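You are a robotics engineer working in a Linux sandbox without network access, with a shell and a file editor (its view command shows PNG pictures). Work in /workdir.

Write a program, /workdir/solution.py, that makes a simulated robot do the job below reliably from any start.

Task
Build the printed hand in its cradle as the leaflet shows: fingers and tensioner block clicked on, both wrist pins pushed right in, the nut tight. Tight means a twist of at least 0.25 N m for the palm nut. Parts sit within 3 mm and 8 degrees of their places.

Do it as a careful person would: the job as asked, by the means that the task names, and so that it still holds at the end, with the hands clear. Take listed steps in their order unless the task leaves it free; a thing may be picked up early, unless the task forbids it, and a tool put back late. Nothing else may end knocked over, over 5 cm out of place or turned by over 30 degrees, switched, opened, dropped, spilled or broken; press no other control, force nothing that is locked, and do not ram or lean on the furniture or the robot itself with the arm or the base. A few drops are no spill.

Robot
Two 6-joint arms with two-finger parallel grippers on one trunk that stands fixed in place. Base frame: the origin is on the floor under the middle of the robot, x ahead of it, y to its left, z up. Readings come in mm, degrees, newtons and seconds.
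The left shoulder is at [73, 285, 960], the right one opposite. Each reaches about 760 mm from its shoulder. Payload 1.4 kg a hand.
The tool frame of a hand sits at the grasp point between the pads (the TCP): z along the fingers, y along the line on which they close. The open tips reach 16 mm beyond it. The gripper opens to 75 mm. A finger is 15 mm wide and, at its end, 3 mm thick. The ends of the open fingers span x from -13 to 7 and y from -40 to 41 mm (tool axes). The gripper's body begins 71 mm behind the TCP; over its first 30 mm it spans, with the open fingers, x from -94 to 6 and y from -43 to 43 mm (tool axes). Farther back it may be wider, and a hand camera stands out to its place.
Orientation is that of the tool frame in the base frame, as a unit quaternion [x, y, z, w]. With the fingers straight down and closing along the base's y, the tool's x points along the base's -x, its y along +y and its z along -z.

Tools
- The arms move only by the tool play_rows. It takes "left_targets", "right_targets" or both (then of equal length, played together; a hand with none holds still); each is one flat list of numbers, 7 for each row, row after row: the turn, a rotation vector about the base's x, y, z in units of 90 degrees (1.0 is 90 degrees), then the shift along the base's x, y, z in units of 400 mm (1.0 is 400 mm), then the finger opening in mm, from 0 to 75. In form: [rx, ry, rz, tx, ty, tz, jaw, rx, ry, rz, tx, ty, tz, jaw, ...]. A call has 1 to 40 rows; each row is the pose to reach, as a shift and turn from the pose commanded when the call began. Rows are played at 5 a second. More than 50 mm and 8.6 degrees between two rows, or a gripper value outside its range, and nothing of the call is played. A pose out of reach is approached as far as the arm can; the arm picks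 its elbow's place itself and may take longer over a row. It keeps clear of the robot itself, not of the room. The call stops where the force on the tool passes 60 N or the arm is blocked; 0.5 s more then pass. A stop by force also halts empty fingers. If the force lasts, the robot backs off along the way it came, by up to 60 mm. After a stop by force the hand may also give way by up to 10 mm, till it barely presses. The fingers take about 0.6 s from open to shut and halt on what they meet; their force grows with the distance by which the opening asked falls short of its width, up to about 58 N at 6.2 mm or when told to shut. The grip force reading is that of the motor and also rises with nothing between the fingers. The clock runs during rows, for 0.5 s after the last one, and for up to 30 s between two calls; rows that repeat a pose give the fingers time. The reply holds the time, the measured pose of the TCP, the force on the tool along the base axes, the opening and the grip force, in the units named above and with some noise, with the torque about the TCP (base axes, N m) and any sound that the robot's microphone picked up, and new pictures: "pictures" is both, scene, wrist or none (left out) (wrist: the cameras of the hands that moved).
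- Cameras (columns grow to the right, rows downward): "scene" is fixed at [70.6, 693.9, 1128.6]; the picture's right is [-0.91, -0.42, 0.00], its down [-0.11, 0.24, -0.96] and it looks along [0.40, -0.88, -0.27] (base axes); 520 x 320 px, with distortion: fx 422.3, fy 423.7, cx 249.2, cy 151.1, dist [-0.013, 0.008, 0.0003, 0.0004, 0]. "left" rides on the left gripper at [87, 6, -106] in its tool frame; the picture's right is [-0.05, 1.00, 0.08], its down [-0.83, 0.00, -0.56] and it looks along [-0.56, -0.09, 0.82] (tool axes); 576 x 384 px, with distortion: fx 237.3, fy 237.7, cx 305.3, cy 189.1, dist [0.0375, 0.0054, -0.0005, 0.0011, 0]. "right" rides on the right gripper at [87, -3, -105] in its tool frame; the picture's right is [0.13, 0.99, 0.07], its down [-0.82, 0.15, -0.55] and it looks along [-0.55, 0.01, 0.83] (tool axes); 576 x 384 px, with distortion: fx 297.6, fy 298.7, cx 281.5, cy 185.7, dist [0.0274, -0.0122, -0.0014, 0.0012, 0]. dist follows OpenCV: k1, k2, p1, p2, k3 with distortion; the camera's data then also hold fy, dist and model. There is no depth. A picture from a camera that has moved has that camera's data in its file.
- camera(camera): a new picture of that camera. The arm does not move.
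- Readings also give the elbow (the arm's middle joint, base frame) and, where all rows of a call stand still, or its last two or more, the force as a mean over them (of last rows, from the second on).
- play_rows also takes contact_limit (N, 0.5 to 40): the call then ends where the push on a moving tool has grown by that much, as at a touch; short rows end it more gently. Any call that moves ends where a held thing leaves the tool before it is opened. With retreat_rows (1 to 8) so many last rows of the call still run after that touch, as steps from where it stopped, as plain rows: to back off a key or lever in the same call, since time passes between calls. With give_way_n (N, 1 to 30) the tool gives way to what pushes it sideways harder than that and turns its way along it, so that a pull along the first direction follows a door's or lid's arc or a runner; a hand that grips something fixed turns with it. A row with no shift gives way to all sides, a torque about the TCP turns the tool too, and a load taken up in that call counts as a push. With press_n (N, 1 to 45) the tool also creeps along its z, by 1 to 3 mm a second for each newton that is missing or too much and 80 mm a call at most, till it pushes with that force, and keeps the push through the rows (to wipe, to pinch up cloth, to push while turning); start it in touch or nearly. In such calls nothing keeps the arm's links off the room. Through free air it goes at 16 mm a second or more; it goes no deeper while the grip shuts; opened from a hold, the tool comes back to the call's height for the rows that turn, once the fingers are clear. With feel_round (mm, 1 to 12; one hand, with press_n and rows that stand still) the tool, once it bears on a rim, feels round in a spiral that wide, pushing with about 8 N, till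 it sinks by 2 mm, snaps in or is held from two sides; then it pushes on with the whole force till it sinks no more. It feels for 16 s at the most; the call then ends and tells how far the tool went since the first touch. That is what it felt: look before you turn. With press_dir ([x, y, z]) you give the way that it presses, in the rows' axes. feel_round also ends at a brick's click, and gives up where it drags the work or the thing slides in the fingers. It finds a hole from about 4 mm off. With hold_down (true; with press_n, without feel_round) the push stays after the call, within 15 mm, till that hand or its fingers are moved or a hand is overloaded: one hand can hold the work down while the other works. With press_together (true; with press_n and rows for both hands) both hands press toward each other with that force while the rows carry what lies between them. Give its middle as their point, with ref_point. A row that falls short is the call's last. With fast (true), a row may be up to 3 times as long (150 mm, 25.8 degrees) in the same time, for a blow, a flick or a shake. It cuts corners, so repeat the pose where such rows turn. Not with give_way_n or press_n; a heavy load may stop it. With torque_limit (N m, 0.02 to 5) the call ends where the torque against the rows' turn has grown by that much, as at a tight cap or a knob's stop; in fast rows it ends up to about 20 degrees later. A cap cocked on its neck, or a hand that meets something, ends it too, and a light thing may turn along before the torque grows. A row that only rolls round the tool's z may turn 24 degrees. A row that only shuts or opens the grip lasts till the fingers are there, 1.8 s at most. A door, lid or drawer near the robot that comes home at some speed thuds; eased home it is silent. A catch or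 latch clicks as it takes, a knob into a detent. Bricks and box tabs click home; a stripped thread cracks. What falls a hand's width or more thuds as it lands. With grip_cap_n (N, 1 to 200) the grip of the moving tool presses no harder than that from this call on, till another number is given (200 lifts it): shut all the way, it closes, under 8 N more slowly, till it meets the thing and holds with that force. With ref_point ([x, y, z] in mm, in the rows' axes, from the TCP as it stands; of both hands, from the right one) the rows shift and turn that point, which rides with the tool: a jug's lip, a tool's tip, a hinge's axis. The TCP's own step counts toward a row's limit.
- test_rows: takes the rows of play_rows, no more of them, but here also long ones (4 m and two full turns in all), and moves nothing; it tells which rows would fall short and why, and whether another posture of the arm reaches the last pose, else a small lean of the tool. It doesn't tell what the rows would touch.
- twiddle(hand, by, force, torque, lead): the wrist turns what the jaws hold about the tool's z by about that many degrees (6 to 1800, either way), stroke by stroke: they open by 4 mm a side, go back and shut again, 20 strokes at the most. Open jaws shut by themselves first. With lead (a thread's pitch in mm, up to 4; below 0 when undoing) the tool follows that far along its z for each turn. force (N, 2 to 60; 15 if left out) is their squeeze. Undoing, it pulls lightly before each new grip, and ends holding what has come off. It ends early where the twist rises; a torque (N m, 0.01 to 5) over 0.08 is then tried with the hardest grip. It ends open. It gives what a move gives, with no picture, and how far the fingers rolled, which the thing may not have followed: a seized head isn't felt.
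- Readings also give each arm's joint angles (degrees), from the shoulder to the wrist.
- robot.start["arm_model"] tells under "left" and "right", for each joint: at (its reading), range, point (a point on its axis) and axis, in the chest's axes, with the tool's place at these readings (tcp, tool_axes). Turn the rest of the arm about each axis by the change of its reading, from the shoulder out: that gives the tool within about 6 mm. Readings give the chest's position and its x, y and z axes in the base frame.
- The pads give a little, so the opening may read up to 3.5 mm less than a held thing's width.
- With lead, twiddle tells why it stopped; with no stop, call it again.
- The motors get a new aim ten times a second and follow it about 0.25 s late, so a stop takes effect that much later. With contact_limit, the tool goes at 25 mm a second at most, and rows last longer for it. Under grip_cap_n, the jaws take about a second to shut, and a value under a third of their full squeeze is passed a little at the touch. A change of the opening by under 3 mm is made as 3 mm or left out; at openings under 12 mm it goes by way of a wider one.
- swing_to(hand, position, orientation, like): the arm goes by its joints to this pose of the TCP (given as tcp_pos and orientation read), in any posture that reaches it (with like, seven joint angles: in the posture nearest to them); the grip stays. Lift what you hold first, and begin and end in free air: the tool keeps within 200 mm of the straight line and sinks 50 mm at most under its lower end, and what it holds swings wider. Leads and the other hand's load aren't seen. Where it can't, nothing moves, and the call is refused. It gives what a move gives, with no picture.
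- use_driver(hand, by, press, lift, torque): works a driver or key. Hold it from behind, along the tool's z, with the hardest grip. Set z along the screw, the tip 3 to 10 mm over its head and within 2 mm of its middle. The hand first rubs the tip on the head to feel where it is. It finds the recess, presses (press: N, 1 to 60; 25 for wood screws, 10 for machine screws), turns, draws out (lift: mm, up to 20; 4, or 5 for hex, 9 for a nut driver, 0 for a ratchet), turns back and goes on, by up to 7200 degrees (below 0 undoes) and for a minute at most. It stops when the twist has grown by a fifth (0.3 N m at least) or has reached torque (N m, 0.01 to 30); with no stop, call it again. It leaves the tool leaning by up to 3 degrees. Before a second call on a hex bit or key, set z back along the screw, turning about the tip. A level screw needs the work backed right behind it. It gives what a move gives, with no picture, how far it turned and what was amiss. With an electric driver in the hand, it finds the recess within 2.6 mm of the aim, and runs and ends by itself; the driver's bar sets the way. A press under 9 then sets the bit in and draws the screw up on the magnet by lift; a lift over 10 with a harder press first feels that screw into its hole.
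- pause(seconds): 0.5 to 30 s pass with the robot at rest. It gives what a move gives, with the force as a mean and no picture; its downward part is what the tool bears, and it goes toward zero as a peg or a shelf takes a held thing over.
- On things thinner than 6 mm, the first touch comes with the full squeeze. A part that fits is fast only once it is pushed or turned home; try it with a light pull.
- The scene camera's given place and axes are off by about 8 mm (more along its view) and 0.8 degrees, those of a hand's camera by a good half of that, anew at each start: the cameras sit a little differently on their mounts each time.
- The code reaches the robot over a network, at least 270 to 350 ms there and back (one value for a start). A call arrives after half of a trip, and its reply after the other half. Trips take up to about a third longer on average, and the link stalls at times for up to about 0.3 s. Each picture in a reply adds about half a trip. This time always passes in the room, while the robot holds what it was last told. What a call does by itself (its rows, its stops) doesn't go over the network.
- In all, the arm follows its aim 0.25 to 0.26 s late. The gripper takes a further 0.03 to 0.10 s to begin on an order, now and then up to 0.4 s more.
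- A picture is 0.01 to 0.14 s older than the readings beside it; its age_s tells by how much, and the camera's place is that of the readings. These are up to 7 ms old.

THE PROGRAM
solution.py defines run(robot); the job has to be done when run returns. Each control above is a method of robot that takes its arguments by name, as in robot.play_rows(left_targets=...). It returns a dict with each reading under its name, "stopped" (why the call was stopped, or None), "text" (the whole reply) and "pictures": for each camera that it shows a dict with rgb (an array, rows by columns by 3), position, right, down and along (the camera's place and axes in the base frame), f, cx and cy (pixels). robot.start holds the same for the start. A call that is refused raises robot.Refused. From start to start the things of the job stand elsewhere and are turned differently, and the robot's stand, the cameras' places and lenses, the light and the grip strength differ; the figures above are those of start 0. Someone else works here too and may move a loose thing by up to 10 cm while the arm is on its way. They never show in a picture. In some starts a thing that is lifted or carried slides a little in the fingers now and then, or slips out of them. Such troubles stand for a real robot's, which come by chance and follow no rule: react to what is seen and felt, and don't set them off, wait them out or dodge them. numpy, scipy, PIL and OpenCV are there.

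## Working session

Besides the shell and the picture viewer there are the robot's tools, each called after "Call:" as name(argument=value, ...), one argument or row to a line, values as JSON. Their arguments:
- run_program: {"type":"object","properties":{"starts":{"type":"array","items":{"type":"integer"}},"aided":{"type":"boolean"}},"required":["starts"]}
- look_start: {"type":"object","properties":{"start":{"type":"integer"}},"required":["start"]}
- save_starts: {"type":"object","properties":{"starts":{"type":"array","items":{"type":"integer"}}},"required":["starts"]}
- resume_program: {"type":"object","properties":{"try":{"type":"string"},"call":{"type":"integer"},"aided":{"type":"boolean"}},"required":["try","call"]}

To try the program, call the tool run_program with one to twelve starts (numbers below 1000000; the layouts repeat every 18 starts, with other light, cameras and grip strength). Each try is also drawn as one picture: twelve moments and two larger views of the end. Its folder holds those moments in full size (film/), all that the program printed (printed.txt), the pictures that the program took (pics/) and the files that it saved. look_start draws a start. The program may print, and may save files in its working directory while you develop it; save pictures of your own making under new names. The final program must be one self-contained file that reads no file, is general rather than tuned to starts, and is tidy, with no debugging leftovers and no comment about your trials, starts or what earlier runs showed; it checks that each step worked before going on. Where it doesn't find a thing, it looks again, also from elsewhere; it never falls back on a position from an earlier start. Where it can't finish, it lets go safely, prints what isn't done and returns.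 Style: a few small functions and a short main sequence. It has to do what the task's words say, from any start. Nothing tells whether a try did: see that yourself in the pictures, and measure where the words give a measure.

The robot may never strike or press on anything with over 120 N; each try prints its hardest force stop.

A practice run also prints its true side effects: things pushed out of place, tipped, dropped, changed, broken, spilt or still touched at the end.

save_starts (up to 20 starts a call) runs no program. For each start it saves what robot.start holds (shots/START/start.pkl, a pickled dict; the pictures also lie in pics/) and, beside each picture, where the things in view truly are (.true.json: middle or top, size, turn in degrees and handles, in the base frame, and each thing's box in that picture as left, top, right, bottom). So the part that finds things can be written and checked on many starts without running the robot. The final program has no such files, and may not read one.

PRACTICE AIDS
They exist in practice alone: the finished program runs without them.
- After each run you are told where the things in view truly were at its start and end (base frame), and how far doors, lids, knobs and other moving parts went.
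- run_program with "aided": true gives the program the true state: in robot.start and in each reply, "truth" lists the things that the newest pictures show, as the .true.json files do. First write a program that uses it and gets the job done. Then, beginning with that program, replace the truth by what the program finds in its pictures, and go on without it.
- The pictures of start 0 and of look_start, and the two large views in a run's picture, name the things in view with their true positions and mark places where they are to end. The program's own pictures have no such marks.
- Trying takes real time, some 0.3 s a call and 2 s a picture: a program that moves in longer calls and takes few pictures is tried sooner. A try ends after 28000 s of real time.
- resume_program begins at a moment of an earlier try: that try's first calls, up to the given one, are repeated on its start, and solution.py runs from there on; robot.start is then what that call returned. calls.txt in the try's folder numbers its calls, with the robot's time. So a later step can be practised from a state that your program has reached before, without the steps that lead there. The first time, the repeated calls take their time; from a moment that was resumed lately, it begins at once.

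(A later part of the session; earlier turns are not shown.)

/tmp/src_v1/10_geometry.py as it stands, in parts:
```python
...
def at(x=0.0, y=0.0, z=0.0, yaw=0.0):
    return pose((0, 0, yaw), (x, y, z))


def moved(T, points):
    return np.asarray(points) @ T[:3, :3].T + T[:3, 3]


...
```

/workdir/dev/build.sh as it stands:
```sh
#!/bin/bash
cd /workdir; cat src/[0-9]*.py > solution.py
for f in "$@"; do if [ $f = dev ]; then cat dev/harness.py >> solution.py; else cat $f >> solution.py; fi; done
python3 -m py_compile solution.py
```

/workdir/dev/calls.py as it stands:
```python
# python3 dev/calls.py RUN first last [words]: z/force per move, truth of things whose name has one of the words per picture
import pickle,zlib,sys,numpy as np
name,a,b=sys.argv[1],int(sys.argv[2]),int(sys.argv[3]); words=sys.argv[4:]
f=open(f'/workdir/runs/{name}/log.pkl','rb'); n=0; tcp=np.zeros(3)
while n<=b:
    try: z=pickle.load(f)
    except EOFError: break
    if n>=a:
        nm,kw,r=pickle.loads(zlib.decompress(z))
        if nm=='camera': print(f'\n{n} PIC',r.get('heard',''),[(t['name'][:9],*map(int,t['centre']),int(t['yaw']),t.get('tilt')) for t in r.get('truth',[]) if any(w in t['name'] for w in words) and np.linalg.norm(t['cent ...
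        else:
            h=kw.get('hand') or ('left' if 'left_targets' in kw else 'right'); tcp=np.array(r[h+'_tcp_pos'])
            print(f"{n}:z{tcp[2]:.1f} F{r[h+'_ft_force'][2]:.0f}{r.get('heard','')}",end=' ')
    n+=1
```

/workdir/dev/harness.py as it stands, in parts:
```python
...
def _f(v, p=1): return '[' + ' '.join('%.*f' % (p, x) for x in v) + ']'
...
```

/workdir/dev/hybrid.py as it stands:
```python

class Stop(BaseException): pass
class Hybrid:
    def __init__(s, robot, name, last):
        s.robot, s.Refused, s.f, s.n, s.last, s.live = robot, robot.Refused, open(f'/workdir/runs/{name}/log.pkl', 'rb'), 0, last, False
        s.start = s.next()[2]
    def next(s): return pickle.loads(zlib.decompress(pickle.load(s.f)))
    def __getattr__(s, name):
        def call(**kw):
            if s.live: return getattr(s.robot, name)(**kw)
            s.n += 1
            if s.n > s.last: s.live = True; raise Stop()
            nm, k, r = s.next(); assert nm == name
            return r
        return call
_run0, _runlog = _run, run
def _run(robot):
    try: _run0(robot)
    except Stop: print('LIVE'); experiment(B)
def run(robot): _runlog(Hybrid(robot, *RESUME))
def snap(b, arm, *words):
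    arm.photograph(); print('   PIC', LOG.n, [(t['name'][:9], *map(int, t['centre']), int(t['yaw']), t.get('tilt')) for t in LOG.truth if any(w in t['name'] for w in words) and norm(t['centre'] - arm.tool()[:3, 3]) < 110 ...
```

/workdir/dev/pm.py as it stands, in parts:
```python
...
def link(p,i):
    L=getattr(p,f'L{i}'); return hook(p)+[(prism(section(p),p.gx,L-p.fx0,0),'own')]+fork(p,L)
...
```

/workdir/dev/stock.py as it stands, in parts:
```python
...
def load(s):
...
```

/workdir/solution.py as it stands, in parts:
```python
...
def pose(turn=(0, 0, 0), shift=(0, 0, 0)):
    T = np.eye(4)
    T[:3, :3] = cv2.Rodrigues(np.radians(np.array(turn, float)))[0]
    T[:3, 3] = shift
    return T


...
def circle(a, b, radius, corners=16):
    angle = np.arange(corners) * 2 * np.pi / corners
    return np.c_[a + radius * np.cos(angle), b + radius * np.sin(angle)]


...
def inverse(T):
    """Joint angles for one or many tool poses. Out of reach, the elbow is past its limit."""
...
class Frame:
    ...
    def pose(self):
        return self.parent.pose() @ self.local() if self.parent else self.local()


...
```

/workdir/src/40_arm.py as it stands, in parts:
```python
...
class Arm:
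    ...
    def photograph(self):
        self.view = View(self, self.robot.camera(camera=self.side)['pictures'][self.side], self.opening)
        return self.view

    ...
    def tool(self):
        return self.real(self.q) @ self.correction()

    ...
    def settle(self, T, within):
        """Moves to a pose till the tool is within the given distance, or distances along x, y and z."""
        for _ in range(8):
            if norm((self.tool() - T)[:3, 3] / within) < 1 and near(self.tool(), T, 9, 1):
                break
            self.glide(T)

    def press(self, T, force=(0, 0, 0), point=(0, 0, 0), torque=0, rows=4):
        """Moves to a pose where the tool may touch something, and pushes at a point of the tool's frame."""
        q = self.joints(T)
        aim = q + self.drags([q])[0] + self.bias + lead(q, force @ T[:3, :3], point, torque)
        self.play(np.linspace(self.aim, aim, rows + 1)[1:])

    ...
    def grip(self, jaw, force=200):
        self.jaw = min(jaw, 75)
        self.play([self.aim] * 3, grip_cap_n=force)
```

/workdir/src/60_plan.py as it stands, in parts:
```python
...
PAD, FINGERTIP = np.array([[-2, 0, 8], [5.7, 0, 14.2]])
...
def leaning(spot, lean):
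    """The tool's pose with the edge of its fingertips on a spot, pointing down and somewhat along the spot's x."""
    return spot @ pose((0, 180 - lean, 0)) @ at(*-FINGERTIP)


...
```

```bash
cd /workdir && for s in 18 25 26; do echo "== $s"; grep -E "press " runs/015_start$s/log.txt | head -14 | tr -s ' ' | awk 'NR%2==1' | tr -d '\n'; echo; done; python3 dev/calls.py 015_start25 84 142 printed link | cut -c1-700; python3 dev/calls.py 015_start18 112 128 printed link | cut -c1-300;  python3 dev/calls.py 015_start18 205 232 printed link tip| cut -c1-400; python3 dev/calls.py 015_start26 122 135 printed link | cut -c1-300
```

```text
== 18
 press 5 [3. 0.4 7.7] [-2.8 -0. -1.9]  press 15 [-4. 1. 9.8] [-3.6 -1.1 -3.5]  press 25 [-3.3 -0.8 19.3] [-4.4 -1.3 -5.9]  press 35 [-2. 0.3 26.7] [ -7.3 -0.2 -11.3]  press 45 [ 0.9 -0.3 36.1] [ -8.8 -0.3 -16.2]  press 55 [-3. 1.2 43.5] [-10.6 0.2 -19.1]  press 65 [ 2. 1.3 53.1] [-10.9 0.7 -21.7] 
== 25
 press 5 [1. 0.7 9.2] [-2.3 -0. 0.4]  press 15 [-3.3 0.4 13.8] [-2.9 0.6 -0.3]  press 25 [-0.9 0. 23.4] [-3.7 0.6 -1.1]  press 35 [-0.1 -0.2 29.8] [-8.4 1.6 -7.4]  press 45 [-2.9 0.9 39.2] [-9.7 1.5 -8.4]  press 55 [-4. 1.4 51.7] [-10.9 1.8 -9.1]  press 10 [-1.1 0.7 11.2] [-3.7 1. -0.1] 
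== 26
 press 5 [ 0.4 -0.1 6.1] [-4. 0.9 -0.2]  press 15 [ 1.4 -0.2 11.5] [-4.4 0.3 -1. ]  press 25 [ 0. 0. 19.] [-4.9 0.3 -2.6]  press 35 [-0.3 -0.1 28.1] [-7.7 0.1 -5.4]  press 45 [-0.2 0.6 34.9] [-10.6 0.1 -10.6]  press 55 [-1. 0.3 45.3] [-11.4 0.7 -12.4]  press 65 [ 1.5 -0.1 53.5] [-12.1 0.8 -13.9] 
84:z795.4 F0 85:z795.3 F-1 86:z798.6 F-2 87:z797.6 F0 88:z795.9 F4 89:z784.2 F3 
90 PIC  [('printed p', 461, 246, 785, -94, 0), ('finger li', 536, 244, 776, -94, 1), ('finger li', 626, 247, 754, 33, 0)]
91:z784.4 F2 92:z784.2 F2 93:z836.3 F-0 94:z836.7 F-1 
95 PIC  [('printed p', 461, 246, 785, -94, 0), ('finger li', 537, 244, 776, -94, 0)]
96:z839.1 F-0 97:z805.2 F-1 98:z797.3 F9 99:z797.1 F11 100:z796.6 F14 101:z796.3 F19 102:z795.8 F23 103:z794.0 F27 104:z789.7 F30 105:z789.2 F34 106:z788.7 F39 107:z788.4 F45 108:z788.0 F52 109:z800.1 F-0 110:z836.6 F-2 111:z802.4 F1 112:z802.2 F-2 113:z797.3 F6 114:z796.8 F11 115:z796.9 F12 116:z796.5 F18 117:z795.9 F22 118:z794.0 F26 119:z789.5 F28 120:z789.2 F34 121:z788.8 F39 122:z788.5 F43 123:z787.7 F48 124:z787.5 F54 125:z802.2 F-1 126:z842.7 F-2 127:z804.0 F1 128:z797.3 F6 129:z796.9 F11 130:z796.5 F12 131:z796.2 F17 132:z795.7 F21 133:z794.1 F28 134:z789.7 F30 135:z789.3 F34 136:z788.7 F38 137:z788.3 F44 138:z788.0 F49 139:z787.4 F54 140:z799.0 F-0 141:z837.1 F-2 142:z947.7 F-1 
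112:z805.1 F-1 113:z804.8 F1 114:z801.2 F1 115:z793.3 F1 116:z791.2 F0 117:z789.2 F4 118:z788.0 F6 
119 PIC  [('printed p', 487, -255, 783, -84, 0), ('finger li', 560, -243, 773, -84, 1)]
120:z789.3 F2 121:z789.3 F2 122:z838.3 F-1 123:z839.8 F-1 
124 PIC  [('printed p', 486, -255, 782, -84, 0), ('finger li', 560, -243, 774, -84, 0)]
125:z842.3 F-3 126:z808.6 F-1 127:z798.8 F8 128:z798.3 F6 
205:z801.5 F1 206:z796.9 F1 207:z794.3 F2 208:z788.9 F3 
209 PIC  [('thumb tip', 618, -189, 751, 121, 0), ('finger li', 560, -243, 774, -85, 3), ('finger ti', 602, -238, 774, -85, 2)]
210:z789.5 F1 211:z789.7 F2 212:z840.6 F-2 213:z841.8 F-1 
214 PIC  [('thumb tip', 618, -189, 751, 121, 0), ('finger li', 560, -243, 774, -85, 4), ('finger ti', 602, -238, 773, -86, 1)]
215:z842.3 F-2 216:z810.9 F0 217:z801.0 F6 218:z800.5 F7 219:z799.2 F12 220:z797.1 F16 221:z795.2 F21 222:z792.0 F24 223:z786.3 F27 224:z784.0 F31 225:z782.0 F36 226:z780.7 F40 227:z798.7 F3 228:z792.2 F5 229:z790.0 F4 230:z789.8 F4 231:z791.1 F1 232:z791.3 F2 
122:z790.1 F1 123:z786.3 F1 124:z781.6 F2 125:z778.7 F1 126:z776.0 F3 127:z775.7 F5 
128 PIC  [('printed p', 414, -269, 775, -88, 2), ('finger li', 484, -262, 764, -88, 1)]
129:z776.7 F2 130:z776.8 F0 131:z827.1 F-2 132:z827.8 F-1 
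133 PIC  [('printed p', 413, -269, 773, -88, 0), ('finger li', 484, -262, 765, -88, 0)]
134:z827.9 F-2 135:z794.8 F2 
```

```bash
cd /workdir
cat > dev/x_click.py <<'EOF'

ONLY=('palm','orange','cover','nut','cuff','pin','block')
def run(robot):
    p = robot.start['truth']; left = [t for t in p if 'printed' in t['name']][0]['centre']
    _runlog(Hybrid(robot, *(('015_start25', 95) if left[1] > 0 else ('015_start18', 124) if left[0] > 450 else ('015_start26', 133))))
def experiment(b):
    part = b.parts[3]; arm = b.dbg.arm; w = b.world
    seat = b.seat(part); arm.grip(0)
    for x in (22, 13):
        T = leaning(seat @ at(x, 0, 18.1 * w.scale), 12)
        arm.settle(at(z=12) @ T, (1, 1, 3)); arm.settle(at(z=6) @ T, (1, 1, 2))
        for F in (0, 4, 8, 12, 16, 20, 25, 30, 35, 40, 45, 50, 55):
            arm.press(at(z=2) @ T, -F * Z, FINGERTIP)
            arm.photograph()
            print(x, F, _f(moved(inv(seat) @ arm.tool(), FINGERTIP)), _f(arm.force, 0), arm.sounds, [(*map(int, t['centre']), int(t['yaw']), t.get('tilt')) for t in LOG.truth if t['name'] in ('printed palm', 'finger link') and t['centre'][2] > w.level + 20])
            if arm.sounds: break
        arm.press(at(z=2) @ T, rows=16); arm.press(at(z=14) @ T)
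        if arm.sounds: break
EOF
dev/build.sh dev dev/hybrid.py dev/x_click.py
```

```text
(no output)
```

Call:
resume_program(
  try="015_start25",
  call=95,
  aided=true,
)

```text
start 25: the program ran to its end; ended at 223 s after 10 calls; force stops 0; side effects: the hand isn't clear of hand middle link; picture: runs/016_start25/film.png
truly, at the start (base frame, mm): printed palm middle [414.0, 459.0, 764.0], turned 179.0 degrees; tendon bar middle [352.0, 36.0, 752.0], turned 95.0 degrees; palm cover middle [496.0, 575.0, 750.0], turned -6.0 degrees; forearm cuff middle [567.0, 650.0, 772.0], turned 78.0 degrees; wrist pin middle [443.0, 107.0, 753.0], turned 125.0 degrees; wrist pin middle [270.0, -13.0, 753.0], turned -49.0 degrees; thumb link middle [596.0, 154.0, 754.0], turned -89.0 degrees; thumb tip middle [391.0, 548.0, 754.0], turned 59.0 degrees; finger link middle [311.0, 553.0, 754.0], turned -124.0 degrees; finger tip middle [580.0, 84.0, 754.0], turned 154.0 degrees; finger link middle [289.0, -132.0, 754.0], turned -167.0 degrees; finger tip middle [294.0, 84.0, 754.0], turned 28.0 degrees; finger link middle [626.0, 247.0, 754.0], turned 33.0 degrees; finger tip middle [615.0, -30.0, 754.0], turned 42.0 degrees; finger link middle [270.0, 354.0, 754.0], turned 12.0 degrees; finger tip middle [636.0, 367.0, 754.0], turned -144.0 degrees
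truly, at the end (base frame, mm): printed palm middle [461.0, 246.0, 785.0], turned -94.0 degrees; tendon bar middle [352.0, 36.0, 752.0], turned 95.0 degrees; palm cover middle [496.0, 575.0, 750.0], turned -6.0 degrees; forearm cuff middle [567.0, 650.0, 772.0], turned 78.0 degrees; wrist pin middle [443.0, 107.0, 753.0], turned 125.0 degrees; wrist pin middle [270.0, -13.0, 753.0], turned -49.0 degrees; thumb link middle [596.0, 154.0, 754.0], turned -89.0 degrees; thumb tip middle [391.0, 548.0, 754.0], turned 59.0 degrees; finger link middle [311.0, 553.0, 754.0], turned -124.0 degrees; finger tip middle [580.0, 84.0, 754.0], turned 154.0 degrees; finger link middle [537.0, 245.0, 775.0], turned -94.0 degrees; finger tip middle [294.0, 84.0, 754.0], turned 28.0 degrees; finger link middle [626.0, 247.0, 754.0], turned 33.0 degrees; finger tip middle [615.0, -30.0, 754.0], turned 42.0 degrees; finger link middle [270.0, 354.0, 754.0], turned 12.0 degrees; finger tip middle [636.0, 367.0, 754.0], turned -144.0 degrees
```

Call:
resume_program(
  try="015_start18",
  call=124,
  aided=true,
)

```text
start 18: the program ran to its end; ended at 337 s after 67 calls; force stops 0; side effects: the hand isn't clear of hand middle link; picture: runs/017_start18/film.png
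truly, at the start (base frame, mm): printed palm middle [301.0, -70.0, 761.0], turned -76.0 degrees; tendon bar middle [381.0, -658.0, 750.0], turned -165.0 degrees; palm cover middle [454.0, -21.0, 747.0], turned -97.0 degrees; forearm cuff middle [618.0, 162.0, 769.0], turned -154.0 degrees; wrist pin middle [435.0, -423.0, 751.0], turned 164.0 degrees; wrist pin middle [496.0, -397.0, 751.0], turned -48.0 degrees; thumb link middle [323.0, 97.0, 751.0], turned 57.0 degrees; thumb tip middle [618.0, -189.0, 751.0], turned 121.0 degrees; finger link middle [539.0, -462.0, 751.0], turned -23.0 degrees; finger tip middle [487.0, 114.0, 751.0], turned 56.0 degrees; finger link middle [416.0, -121.0, 751.0], turned 94.0 degrees; finger tip middle [477.0, -737.0, 751.0], turned -156.0 degrees; finger link middle [306.0, -442.0, 751.0], turned 136.0 degrees; finger tip middle [282.0, -330.0, 751.0], turned 168.0 degrees; finger link middle [616.0, -106.0, 751.0], turned 17.0 degrees; finger tip middle [565.0, 11.0, 751.0], turned -27.0 degrees
truly, at the end (base frame, mm): printed palm middle [486.0, -255.0, 782.0], turned -83.0 degrees; tendon bar middle [381.0, -658.0, 750.0], turned -165.0 degrees; palm cover middle [454.0, -21.0, 747.0], turned -97.0 degrees; forearm cuff middle [618.0, 162.0, 769.0], turned -154.0 degrees; wrist pin middle [435.0, -423.0, 751.0], turned 164.0 degrees; wrist pin middle [496.0, -397.0, 751.0], turned -48.0 degrees; thumb link middle [323.0, 97.0, 751.0], turned 57.0 degrees; thumb tip middle [618.0, -189.0, 751.0], turned 121.0 degrees; finger link middle [539.0, -462.0, 751.0], turned -23.0 degrees; finger tip middle [487.0, 114.0, 751.0], turned 56.0 degrees; finger link middle [560.0, -243.0, 774.0], turned -84.0 degrees; finger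 tip middle [477.0, -737.0, 751.0], turned -156.0 degrees; finger link middle [306.0, -442.0, 751.0], turned 136.0 degrees; finger tip middle [282.0, -330.0, 751.0], turned 168.0 degrees; finger link middle [616.0, -106.0, 751.0], turned 17.0 degrees; finger tip middle [565.0, 11.0, 751.0], turned -27.0 degrees
```

```bash
cd /workdir && sed -n '/LIVE/,$p' runs/016_start25/log.txt; sed -n '/LIVE/,$p' runs/017_start18/log.txt
```

```text
LIVE
22 0 [21.6 -0.9 20.7] [-3 0 1]  [(461, 246, 785, -94, 0), (536, 244, 776, -94, 1)]
    #102 play_rows F=[-2.2, -0.6, 3.8] w=0.0 heard: snap
22 4 [21.8 -0.3 19.2] [-2 -1 4] snap [(461, 246, 785, -94, 0), (537, 245, 775, -94, 0)]
LIVE
22 0 [18.8 0.1 18.9] [-8 -2 3]  [(487, -255, 783, -84, 0), (560, -243, 773, -84, 1)]
22 4 [18.8 -0.4 17.8] [-4 -0 5]  [(487, -255, 783, -84, 0), (560, -243, 773, -84, 1)]
22 8 [18.5 -0.5 17.4] [4 -0 7]  [(487, -255, 783, -84, 0), (560, -243, 773, -84, 3)]
22 12 [17.8 -0.4 16.5] [2 0 9]  [(487, -255, 783, -84, 1), (560, -243, 773, -84, 3)]
22 16 [17.9 -1.0 15.1] [-1 -1 12]  [(487, -255, 783, -84, 1), (560, -243, 773, -84, 3)]
22 20 [17.7 -0.5 13.9] [-4 0 16]  [(487, -255, 783, -84, 1), (560, -243, 773, -84, 2)]
22 25 [17.8 -0.9 12.3] [1 1 22]  [(487, -255, 784, -84, 2), (560, -243, 772, -84, 1)]
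22 30 [16.7 -0.9 9.9] [-2 0 25]  [(488, -255, 785, -83, 3), (560, -243, 772, -84, 0)]
22 35 [13.7 -0.9 3.7] [-2 0 28]  [(488, -255, 785, -83, 3), (560, -243, 772, -84, 0)]
22 40 [13.3 -0.0 2.5] [0 -0 33]  [(488, -255, 785, -83, 3), (560, -243, 772, -84, 0)]
22 45 [13.6 -0.2 0.9] [3 2 38]  [(488, -255, 785, -83, 3), (560, -243, 772, -84, 0)]
22 50 [12.5 0.4 -0.3] [2 1 41]  [(488, -255, 785, -83, 3), (560, -243, 772, -84, 0)]
22 55 [12.1 0.9 -1.9] [1 0 47]  [(488, -255, 785, -83, 3), (560, -243, 772, -84, 0)]
13 0 [10.9 0.4 19.3] [4 1 2]  [(486, -255, 783, -83, 0), (560, -243, 774, -84, 5)]
13 4 [10.6 -0.4 18.1] [-2 -1 3]  [(486, -255, 783, -83, 0), (560, -243, 774, -84, 5)]
13 8 [10.7 -0.9 17.6] [3 0 7]  [(486, -255, 783, -83, 0), (560, -243, 774, -84, 4)]
13 12 [10.2 -1.5 16.1] [-2 -1 9]  [(486, -255, 783, -83, 0), (560, -243, 773, -84, 4)]
13 16 [10.1 -1.1 15.3] [3 1 13]  [(487, -255, 783, -83, 1), (560, -243, 773, -84, 3)]
13 20 [10.1 -0.9 14.1] [2 -0 17]  [(487, -255, 784, -83, 2), (560, -243, 773, -84, 2)]
13 25 [9.7 -1.1 12.8] [-2 -0 19]  [(487, -255, 784, -83, 2), (560, -243, 773, -84, 2)]
13 30 [8.9 -0.7 11.3] [-2 -1 23]  [(487, -255, 784, -83, 2), (560, -243, 773, -84, 2)]
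13 35 [6.5 -0.2 7.7] [-1 0 27]  [(487, -255, 784, -83, 2), (560, -243, 773, -84, 2)]
13 40 [5.0 -0.2 3.1] [-1 -0 31]  [(487, -255, 784, -83, 2), (560, -243, 773, -84, 2)]
13 45 [4.8 -0.1 1.9] [4 1 36]  [(487, -255, 784, -83, 2), (560, -243, 773, -84, 2)]
13 50 [4.5 -0.2 0.6] [3 1 39]  [(488, -255, 786, -83, 3), (560, -243, 772, -84, 0)]
13 55 [4.5 0.2 -0.7] [4 2 43]  [(488, -255, 786, -83, 3), (560, -243, 772, -84, 0)]
```

```bash
cd /workdir && export OMP_NUM_THREADS=1 OPENBLAS_NUM_THREADS=1
cat > /tmp/bl.py <<'EOF'
import pickle,zlib,sys,numpy as np
from scipy.spatial.transform import Rotation as R
for name,lo,hi in (('015_start18',134,140),('015_start18',224,228),('015_start30',219,224),('015_start30',140,153)):
    f=open(f'runs/{name}/log.pkl','rb'); print(name)
    for n in range(hi):
        nm,kw,r=pickle.loads(zlib.decompress(pickle.load(f)))
        if n==0: p=np.array(r['right_tcp_pos']); o=R.from_quat(r['right_orientation'])
        if 'right_targets' in kw:
            row=np.array(kw['right_targets'][-7:]); p=p+row[3:6]*400; o=R.from_rotvec(row[:3]*90,degrees=True)*o
            if n>=lo: print(' ',n,(p-r['right_tcp_pos']).round(0),round(np.degrees((o*R.from_quat(r['right_orientation']).inv()).magnitude())),r['right_tcp_pos'],r['right_ft_force'],bool(r['stopped']))
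EOF
python3 /tmp/bl.py; grep -E "^ *#(6[0-9]|7[0-9]) " runs/015_start30/log.txt | cut -c1-150; grep -E "^ *#(3[01][0-9]) " runs/015_start26/log.txt | cut -c1-150;  grep -E "^ *#(41[3-9]|42[0-9]) " runs/015_start30/log.txt | cut -c1-150; python3 dev/pics.py 015_start25 744 015_start26 306 015_start30 58 66 79 419 -c 3 -s .8
```

```text
015_start18
  134 [-81. -14. -94.] 18 [535.8, -243.8, 785.0] [1.1, 0.4, 31.0] False
  135 [ -97.  -17. -105.] 20 [535.5, -243.6, 783.7] [0.9, -0.3, 36.1] False
  136 [-111.  -20. -115.] 23 [534.9, -243.2, 782.4] [3.2, 0.7, 40.6] False
  137 [-125.  -22. -124.] 25 [533.8, -243.6, 780.6] [-3.0, 1.2, 43.5] False
  138 [-140.  -25. -132.] 28 [533.1, -243.3, 779.1] [-5.6, 0.1, 48.1] False
  139 [-156.  -27. -140.] 31 [533.5, -243.5, 777.8] [2.0, 1.3, 53.1] False
015_start18
  224 [-120.  -26. -112.] 26 [578.5, -233.3, 784.0] [3.2, 2.3, 31.4] False
  225 [-140.  -30. -122.] 30 [578.2, -233.0, 782.0] [-1.8, 0.4, 36.3] False
  226 [-160.  -33. -132.] 34 [577.8, -233.1, 780.7] [2.9, 2.4, 39.8] False
  227 [-192.  -38. -159.] 41 [589.5, -231.2, 798.7] [-7.9, -0.6, 3.1] True
015_start30
  219 [-76. -31. -77.] 19 [526.3, -107.1, 789.3] [-2.0, 0.0, 20.6] False
  220 [-94. -39. -87.] 22 [523.8, -108.3, 785.7] [1.5, 1.3, 26.5] False
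  221 [-112.  -46.  -96.] 26 [522.0, -109.1, 783.1] [-1.4, -0.9, 29.5] False
  222 [-132.  -55. -105.] 31 [521.3, -109.4, 782.5] [-2.6, -0.3, 36.2] False
  223 [-162.  -68. -122.] 38 [530.1, -105.5, 791.1] [-3.7, -2.8, -0.3] True
015_start30
  140 [-1. -1. -8.] 1 [549.0, -100.0, 797.5] [-3.1, -2.0, 0.8] False
  142 [2. 2. 8.] 1 [550.1, -99.9, 793.6] [1.8, 0.8, -0.7] False
  143 [4. 4. 9.] 1 [548.9, -100.3, 794.4] [-2.4, -1.8, -1.6] False
  144 [2. 3. 7.] 1 [552.2, -97.6, 796.7] [0.7, 1.1, -0.9] False
  145 [-0.  0.  2.] 0 [547.3, -99.8, 792.5] [-1.9, -1.7, -0.7] False
  146 [3. 2. 3.] 1 [549.1, -100.5, 795.7] [-5.6, -3.4, -0.1] False
  147 [ 1.  2. -5.] 1 [550.0, -99.6, 795.8] [-4.1, -2.1, 1.5] False
  148 [-3.  0. -9.] 1 [552.0, -97.6, 789.1] [6.1, 2.4, 1.7] False
  149 [ -5.  -1. -13.] 1 [551.5, -97.7, 788.6] [-3.0, -1.6, 6.5] False
  150 [ -2.   0. -15.] 1 [551.6, -97.7, 788.8] [-8.4, -4.6, 2.7] False
  151 [-18.  -6. -34.] 5 [551.7, -98.8, 788.2] [1.5, 0.0, 8.6] False
  #60 hold w=12.5 e=0.69 c=0.90 lat 1.0 ray -0.7 rot 1.1 [0.3 0.6 1.0 3.9 0.2 3.8] | true [-6.2 2.5 -4.6] 112 0
  #63 hold w=12.5 e=0.65 c=0.92 lat 0.2 ray -0.4 rot 0.2 [0.4 0.6 1.1 4.1 0.2 3.7] | true [0.9 -0.5 -1.9] -15 0
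    #73 play_rows F=[0.0, -1.2, 18.3] w=25.5 heard: thud
#74 t=56 PLAN palm at [374 133 745 75 0] right cost 14 w 14 lean 24  
  #79 find palm 1v 0.50 [337 174 745 70 0] | true [3.8 -2.2 -1.1] -20 0
  #79 confirm False e=0.64 c=0.87 lat 0.0 ray -6.0 rot 0.5 | true [3.8 -2.2 -1.1] -20 0
#79 t=56 PLAN palm at [337 174 745 70 0] right cost 15 w 14 lean 24  
#301 t=70 PLAN cover at [424 -52 736 76 0] right cost 6 w 49 lean 12  
  #303 confirm True e=0.80 c=0.84 lat 0.4 ray 1.9 rot 0.7 | true [-1.5 0.6 0.1] -14 0
  #307 confirm True e=0.69 c=0.74 lat 0.7 ray 2.2 rot 1.3 | true [-1.0 0.2 0.3] -14 0
    #311 play_rows F=[-2.0, -2.4, -2.0] w=1.2 stopped in row 5 (right hand): the held thing left the tool; the commanded pose is now the measured one
#413 t=70 PLAN cover at [661 141 747 121 1] left cost 19 w 50 lean 30 (12, 0, 0) relay [574 186 746 105 0]
  #417 confirm True e=0.78 c=0.75 lat 2.1 ray 3.6 rot 0.9 | true [2.7 0.7 -2.6] 32 0
  #420 confirm True e=0.63 c=0.66 lat 5.4 ray 0.6 rot 1.1 | true [-2.6 3.1 -2.6] 32 0
6 (614, 1383, 3)
```

View /workdir/v/a.png

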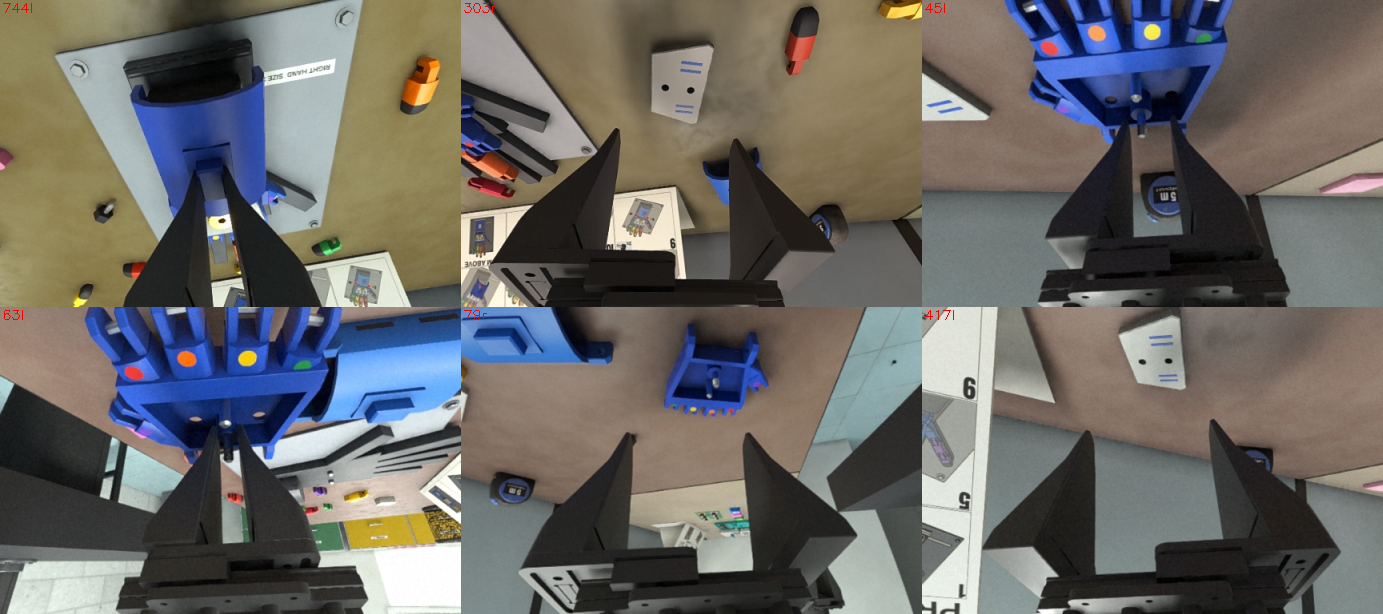

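```bash
cd /workdir && export OMP_NUM_THREADS=1 OPENBLAS_NUM_THREADS=1 && sed -i "s/F{r\[h+'_ft_force'\]\[2\]:.0f}{r.get('heard','')}/F{r[h+'_ft_force'][2]:.0f} w{r[h+'_opening']:.0f}{r.get('heard','')}/" dev/calls.py && head -1 runs/015_start30/log.txt; grep -E "^ *#([3-5][0-9]) " runs/015_start30/log.txt | cut -c1-150; python3 dev/calls.py 015_start30 44 74 printed pin | cut -c1-400; python3 dev/calls.py 015_start26 307 312 cover; python3 dev/calls.py 015_start30 417 428 cover;  python3 dev/calls.py 015_start25 730 753 cover cuff printed nut; python3 dev/calls.py 015_start25 345 351 cover cuff printed nut; python3 dev/pics.py 015_start25 351 694 744 -c 3 -s 2 --crop 190 90 400 330
```

```text
STOCK scale 0.943 level 745.2 [461 -114 764 6 0] [656 -180 745 8 0] 0.47 0.41 0.37 0.46 0.50 0.36 0.38 0.35 0.47 0.38 0.35 0.47 0.70 0.57 0.62 0.42 0.40 0.51
#38 t=55 PLAN palm at [634 295 745 -156 0] left cost 5 w 14 lean 24  relay [374 133 745 75 0]
  #41 confirm True e=0.72 c=0.85 lat 0.9 ray 0.5 rot 0.6 | true [1.2 -0.3 -1.0] 114 0
  #45 confirm True e=0.70 c=0.94 lat 5.8 ray 1.9 rot 0.4 | true [-3.4 3.3 -1.0] 114 0
44:z795.8 F1 w26 
45 PIC  [('printed p', 617, 276, 762, 114, 0)]
46:z792.2 F0 w26 47:z795.1 F1 w26 48:z795.4 F-0 w26 49:z793.4 F-2 w26 50:z779.2 F1 w26 51:z775.0 F1 w26 52:z775.5 F1 w26 53:z774.4 F-0 w26 54:z778.6 F-1 w26 55:z777.5 F-1 w26 56:z774.6 F-1 w26 57:z781.2 F0 w26 58:z781.7 F2 w12 59:z830.7 F-3 w12 
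60 PIC  [('printed p', 616, 274, 808, 112, 0)]
61:z902.8 F0 w12 62:z826.6 F1 w12 
63 PIC  [('printed p', 370, 160, 810, -15, 0), ('wrist pin', 338, 149, 751, 139, 90)]
64:z792.9 F7 w12 65:z791.0 F13 w13 66:z789.4 F15 w13 67:z788.7 F18 w13 68:z787.7 F22 w13 69:z786.1 F22 w13 70:z785.4 F21 w13 71:z784.3 F21 w13 72:z781.5 F24 w14 73:z765.6 F18 w26thud 74:z781.3 F-2 w26 

307 PIC  []
308:z777.0 F-1 w61 309:z757.7 F1 w61 310:z756.8 F2 w49 311:z808.4 F-2 w1 312:z807.8 F1 w0 
417 PIC  []
418:z861.8 F1 w62 419:z801.0 F1 w62 
420 PIC  [('palm cove', 659, 153, 748, 32, 0)]
421:z796.4 F-0 w62 422:z781.0 F2 w62 423:z782.1 F2 w0 424:z829.7 F-3 w0 
425 PIC  [('palm cove', 682, 119, 748, 34, 0)]
426:z896.3 F-0 w0 427:z817.9 F2 w0 
428 PIC  []
730:z818.6 F0 w27 731:z802.1 F1 w27 732:z802.2 F1 w14 733:z853.7 F-2 w14 
734 PIC  [('forearm c', 475, 473, 823, 31, 0)]
735:z904.8 F-0 w14 
736 PIC  [('forearm c', 365, 245, 872, -95, 3)]
737:z854.0 F2 w14 
738 PIC  [('forearm c', 364, 244, 821, -95, 4)]
739:z853.6 F-0 w14 740:z853.1 F1 w14 741:z851.9 F7 w14 742:z851.4 F9 w14 743:z850.7 F13 w14 
744 PIC  [('forearm c', 366, 245, 818, -96, 1)]
745:z851.6 F0 w14 746:z853.6 F-0 w14 747:z853.1 F-1 w14 
748 PIC  [('forearm c', 366, 247, 820, -95, 2)]
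749:z852.9 F-1 w14 750:z851.8 F4 w14 751:z851.6 F8 w14 752:z851.4 F9 w14 
753 PIC  [('forearm c', 365, 244, 819, -95, 3)]
345:z822.2 F4 w24 
346 PIC  [('printed p', 461, 247, 785, -94, 0), ('palm cove', 449, 236, 792, -96, 0)]
347:z822.7 F1 w24 348:z822.4 F-1 w30 349:z878.3 F-2 w30 350:z881.2 F-1 w75 
351 PIC  [('printed p', 461, 247, 785, -95, 0), ('palm cove', 449, 236, 792, -96, 0)]
3 (480, 1260, 3)
```

View /workdir/v/a.png

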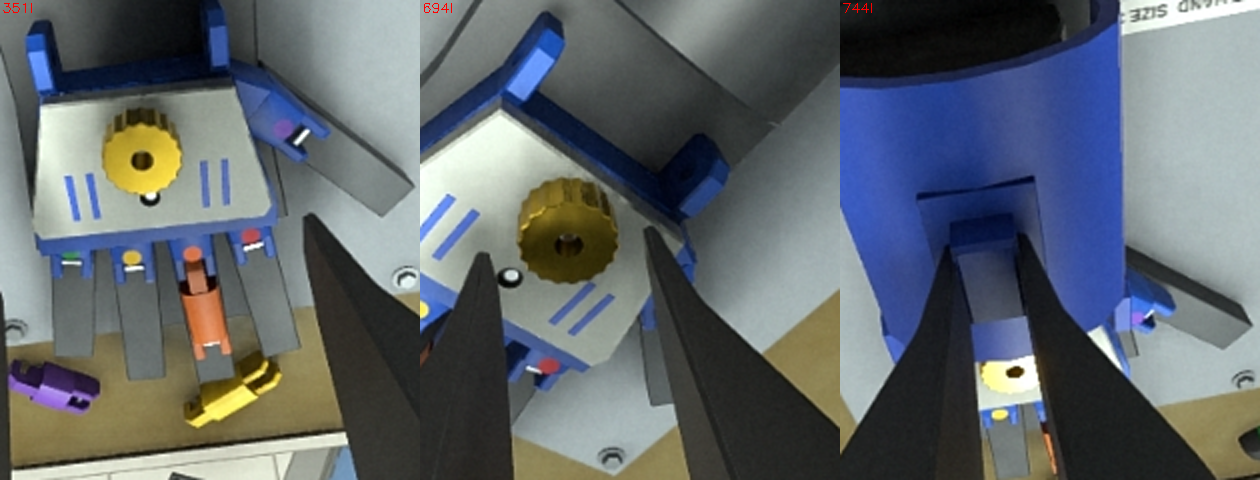

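```bash
cd /workdir && cat runs/012_*/log.txt runs/015_*/log.txt | grep -E "LOWER [a-z]+ link" | sed -E 's/.*link \[([^]]*)\].*/\1/' | awk '{printf "%s %s %s\n",$4,$5,$6}' | python3 -c "
import sys,numpy as np
a=np.array([l.split() for l in sys.stdin],float)
for n,m in (('in',a[:,2]<4),('mid',(a[:,2]>=4)&(a[:,2]<11)),('top',a[:,2]>=11)):
    b=a[m]; print(n,len(b), b.tolist() if len(b)<20 else (np.sort(b[:,0]).tolist(),np.percentile(b[:,1],[0,10,50,90,100])))
"; grep -E "^ *#7[3-9][0-9] " runs/015_start25/log.txt | cut -c1-130 | head -12;  grep -E "^ *#(7[0-9]|[89][0-9]) " runs/012_start22/log.txt | cut -c1-140; python3 dev/calls.py 012_start22 76 99 link | cut -c1-300
```

```text
in 46 ([-5.1, -2.6, -2.1, -1.6, -1.3, -1.1, -1.1, -0.9, -0.9, -0.9, -0.8, -0.7, -0.6, -0.6, -0.5, -0.5, -0.5, -0.5, -0.4, -0.4, -0.4, -0.4, -0.4, -0.3, -0.3, -0.3, -0.2, -0.1, 0.0, 0.0, 0.1, 0.1, 0.1, 0.2, 0.2, 0.3, 0.6, 0.7, 0.7, 0.7, 0.8, 0.9, 1.1, 1.6, 1.7, 1.8], array([-1.2 , -0.65, -0.  ,  0.5 ,  0.7 ]))
mid 6 [[-0.0, -0.6, 5.6], [-1.4, -0.4, 7.0], [0.1, -0.1, 6.1], [-8.1, 4.1, 5.0], [2.7, -0.4, 9.6], [2.2, 1.3, 9.5]]
top 2 [[-0.9, 2.4, 13.3], [0.1, 1.2, 11.5]]
  #734 hold w=13.9 e=0.48 c=0.89 lat 1.2 ray 2.3 rot 1.2 [1.0 -0.4 0.4 0.7 -0.1 0.3] | true [-1.9 -0.7 0.3] 31 0
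  #736 hold w=13.9 e=0.46 c=0.77 lat 0.2 ray 1.8 rot 1.4 [1.7 -0.6 0.4 0.6 0.2 0.6] | true [-1.4 1.4 1.1] -95 3
  #738 hold w=13.9 e=0.49 c=0.77 lat 0.2 ray 1.7 rot 0.7 [2.1 -0.7 0.4 0.4 0.3 0.9] | true [-1.5 1.0 1.6] -95 4
  #744 hold w=13.8 e=0.49 c=0.78 lat 0.8 ray 1.6 rot 2.4 [2.3 -0.9 0.4 0.4 0.4 1.0] | true [-0.5 0.3 1.4] -96 1
  #744 LOWER cuff [-0.6 0.1 -0.2 0.3 -0.7 25.3] base [-0.2 -0.2 -1.5 1.4 0.6 0.3]
  #748 hold w=13.8 e=0.48 c=0.78 lat 0.6 ray 1.4 rot 2.2 [2.7 -1.1 0.4 0.5 0.5 1.0] | true [-0.6 1.0 1.8] -95 2
  #753 hold w=13.8 e=0.49 c=0.79 lat 0.5 ray 1.3 rot 1.8 [3.2 -1.5 0.4 0.5 0.7 1.1] | true [-1.5 0.9 1.9] -95 3
  #753 LOWER cuff [-0.4 -0.7 -0.2 0.7 -0.9 25.6] base [0.1 -0.2 -0.8 1.5 0.3 0.3]
  #756 hold w=13.8 e=0.49 c=0.79 lat 0.5 ray 1.1 rot 1.2 [3.5 -1.9 0.5 0.5 0.7 1.3] | true [-0.9 1.3 1.5] -95 3
  #761 hold w=13.8 e=0.50 c=0.77 lat 0.6 ray 0.6 rot 1.2 [3.7 -2.1 0.5 0.5 0.8 1.4] | true [-1.6 1.2 2.4] -94 4
  #761 LOWER cuff [0.3 -0.8 1.3 3.2 -2.6 26.2] base [-0.2 -0.3 -1.6 1.3 0.9 0.3]
  #765 hold w=13.8 e=0.49 c=0.78 lat 0.4 ray 0.5 rot 0.8 [3.8 -2.3 0.5 0.5 0.8 1.4] | true [-1.3 1.2 2.3] -95 3
  #72 RESULT palm e=0.57 c=0.72 lat 1.6 ray -1.8 rot 0.6 [0.0 -0.5 -0.1 0.8 0.4 0.2] | true [-1.5 -1.0 0.2] -91 0
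#72 t=66 PLAN green link at [539 -91 735 -71 1] right cost 24 w 15 lean 5  
  #74 confirm True e=0.63 c=0.78 lat 0.2 ray -2.7 rot 0.8 | true [-1.6 -1.5 -1.4] -150 0
  #78 confirm True e=0.56 c=0.76 lat 0.3 ray -3.0 rot 0.7 | true [-2.2 -1.3 -0.8] -150 0
76:z767.8 F0 w27 77:z776.3 F-0 w27 
78 PIC  [('finger li', 486, -25, 742, 104, 0), ('finger li', 542, -109, 742, -150, 0)]
79:z772.4 F0 w27 80:z767.9 F-2 w27 81:z767.4 F-0 w27 82:z769.5 F2 w27 83:z770.2 F-1 w27 84:z772.6 F-2 w27 85:z776.6 F1 w27 86:z766.2 F6 w27 87:z764.5 F11 w27 88:z763.0 F16 w27 89:z762.7 F20 w27 90:z760.6 F23 w27 91:z760.6 F26 w27 92:z759.5 F26 w27 93:z754.1 F30 w27 94:z754.4 F28 w27 95:z754.6 F30 w0
97 PIC  [('finger li', 486, -25, 742, 104, 0), ('finger li', 542, -107, 741, -148, 1)]
98:z753.6 F1 w0 
99 PIC  [('finger li', 237, -588, 742, 119, 0)]
```

```bash
cd /workdir && export OMP_NUM_THREADS=1 OPENBLAS_NUM_THREADS=1 && dev/build.sh && cat > dev/joints.py <<'EOF'
# extracts (aims per row, q, force, opening) per play_rows call up to the first cut-short call -> data/j_RUN.p
import sys,pickle,zlib
exec(open('solution.py').read())
def P(r,s):
    T=at(*r[s+'_tcp_pos']); T[:3,:3]=Rotation.from_quat(r[s+'_orientation']).as_matrix(); return T
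for name in sys.argv[1:]:
    f=open(f'runs/{name}/log.pkl','rb'); n=0; out={'left':[],'right':[]}; ok={'left':1,'right':1}
    while True:
        try: z=pickle.load(f)
        except EOFError: break
        if n==0 or len(z)<20000:
            nm,kw,r=pickle.loads(zlib.decompress(z))
            if n==0: C={s:P(r,s) for s in out}
            if nm=='twiddle': ok[kw['hand']]=0
            for s in out:
                if s+'_targets' in kw and ok[s]:
                    B=inv(at(60,300 if s=='left' else -300,960)); A=[]
                    for row in np.reshape(kw[s+'_targets'],(-1,7)):
                        T=pose(row[:3]*90)@C[s]; T[:3,3]=C[s][:3,3]+row[3:6]*400; A.append(inverse(B@T))
                    C[s]=T
                    if r['stopped'] or any(k.startswith(s+' hand') for k in r): ok[s]=0; continue
                    out[s].append((n,np.array(A),inverse(B@P(r,s)),r[s+'_ft_force'],r[s+'_opening']))
        n+=1
    pickle.dump(out,open(f'data/j_{name}.p','wb')); print(name,[len(v) for v in out.values()])
EOF
python3 dev/joints.py 012_start18 012_start22 012_start25 015_start18 015_start25 015_start26 015_start30; cat dev/plot.py; cat > /tmp/fj.py <<'EOF'
import pickle,glob,numpy as np,cv2
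S=np.full((3*330,4*400,3),255,np.uint8)
cols=[(0,0,255),(0,160,0),(255,0,0),(0,0,255),(255,0,0),(200,0,200),(0,170,220)]
for c,fn in zip(cols,sorted(glob.glob('data/j_*.p'))):
    for s,L in pickle.load(open(fn,'rb')).items():
        for a,b in zip(L,L[1:]):
            A=np.vstack([a[1][-1],b[1]]); q=b[2]; e=A[-1]-q
            if abs(e).max()>3: continue
            l=np.sin(np.radians(np.cumsum(q[1:4]))); load=[(q[0]+100)/200,(1.0*l[0]+.6*l[1]+.12*l[2])/1.8,(.6*l[1]+.12*l[2])/.75,(l[2]+1)/2,(q[4]+90)/180,(q[5]+120)/240]
            for j in range(6):
                k=1.6 if j==1 else 1
                d=q[j]-a[2][j]; last=A[-1,j]-A[-2,j]
                if abs(d)>1 and abs(last)>.3 and d*last>0: cv2.circle(S,(int((j%2*2+load[j])*400),int(j//2*330+165-e[j]*150/k)),2 if last>0 else 1,c,1)
                if abs(d)<2 and len(A)<5: cv2.circle(S,(int((j%2*2+1.5+d/4)*400),int(j//2*330+165-e[j]*150/k)),1,c,-1)
for i in range(3):
    for y in (0,165): S[i*330+y]=0 if y==0 else 180
for i in range(4): S[:,i*400]=0
cv2.imwrite('v/a.png',S)
EOF
python3 /tmp/fj.py
```

```text
012_start18 [49, 801]
012_start22 [11, 59]
012_start25 [905, 27]
015_start18 [36, 173]
015_start25 [392, 46]
015_start26 [33, 216]
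015_start30 [53, 134]
import numpy as np,cv2
COL=[(255,0,0),(0,150,0),(0,0,255),(200,150,0),(200,0,200),(0,150,200),(0,0,0)]
def panel(series,title='',size=(300,260),lines=True):
    im=np.full((size[1],size[0],3),255,np.uint8); X=np.concatenate([s[0] for s in series]);Y=np.concatenate([s[1] for s in series])
    x0,x1,y0,y1=X.min(),X.max()+1e-9,Y.min(),Y.max()+1e-9
    f=lambda x,y:np.c_[30+(np.array(x)-x0)/(x1-x0)*(size[0]-40),size[1]-20-(np.array(y)-y0)/(y1-y0)*(size[1]-40)].astype(np.int32)
    cv2.polylines(im,[f([x0,x1],[0,0]),f([0,0],[y0,y1])],False,(200,200,200))
    for i,(x,y) in enumerate(series):
        if lines: cv2.polylines(im,[f(x,y)],False,COL[i%7],1,cv2.LINE_AA)
        for p in f(x,y): cv2.circle(im,tuple(p.tolist()),1,COL[i%7],-1)
    for t,p in ((title,(60,12)),('%.3g'%y1,(0,24)),('%.3g'%y0,(0,size[1]-20)),('%.3g'%x0,(25,size[1]-4)),('%.3g'%x1,(size[0]-40,size[1]-4))): cv2.putText(im,t,p,0,.4,(0,0,0))
    return im
def sheet(ims,cols,out='v/a.png'):
    ims=list(ims)+[ims[0]*0]*(-len(ims)%cols); cv2.imwrite(out,np.vstack([np.hstack(ims[i:i+cols]) for i in range(0,len(ims),cols)]))
```

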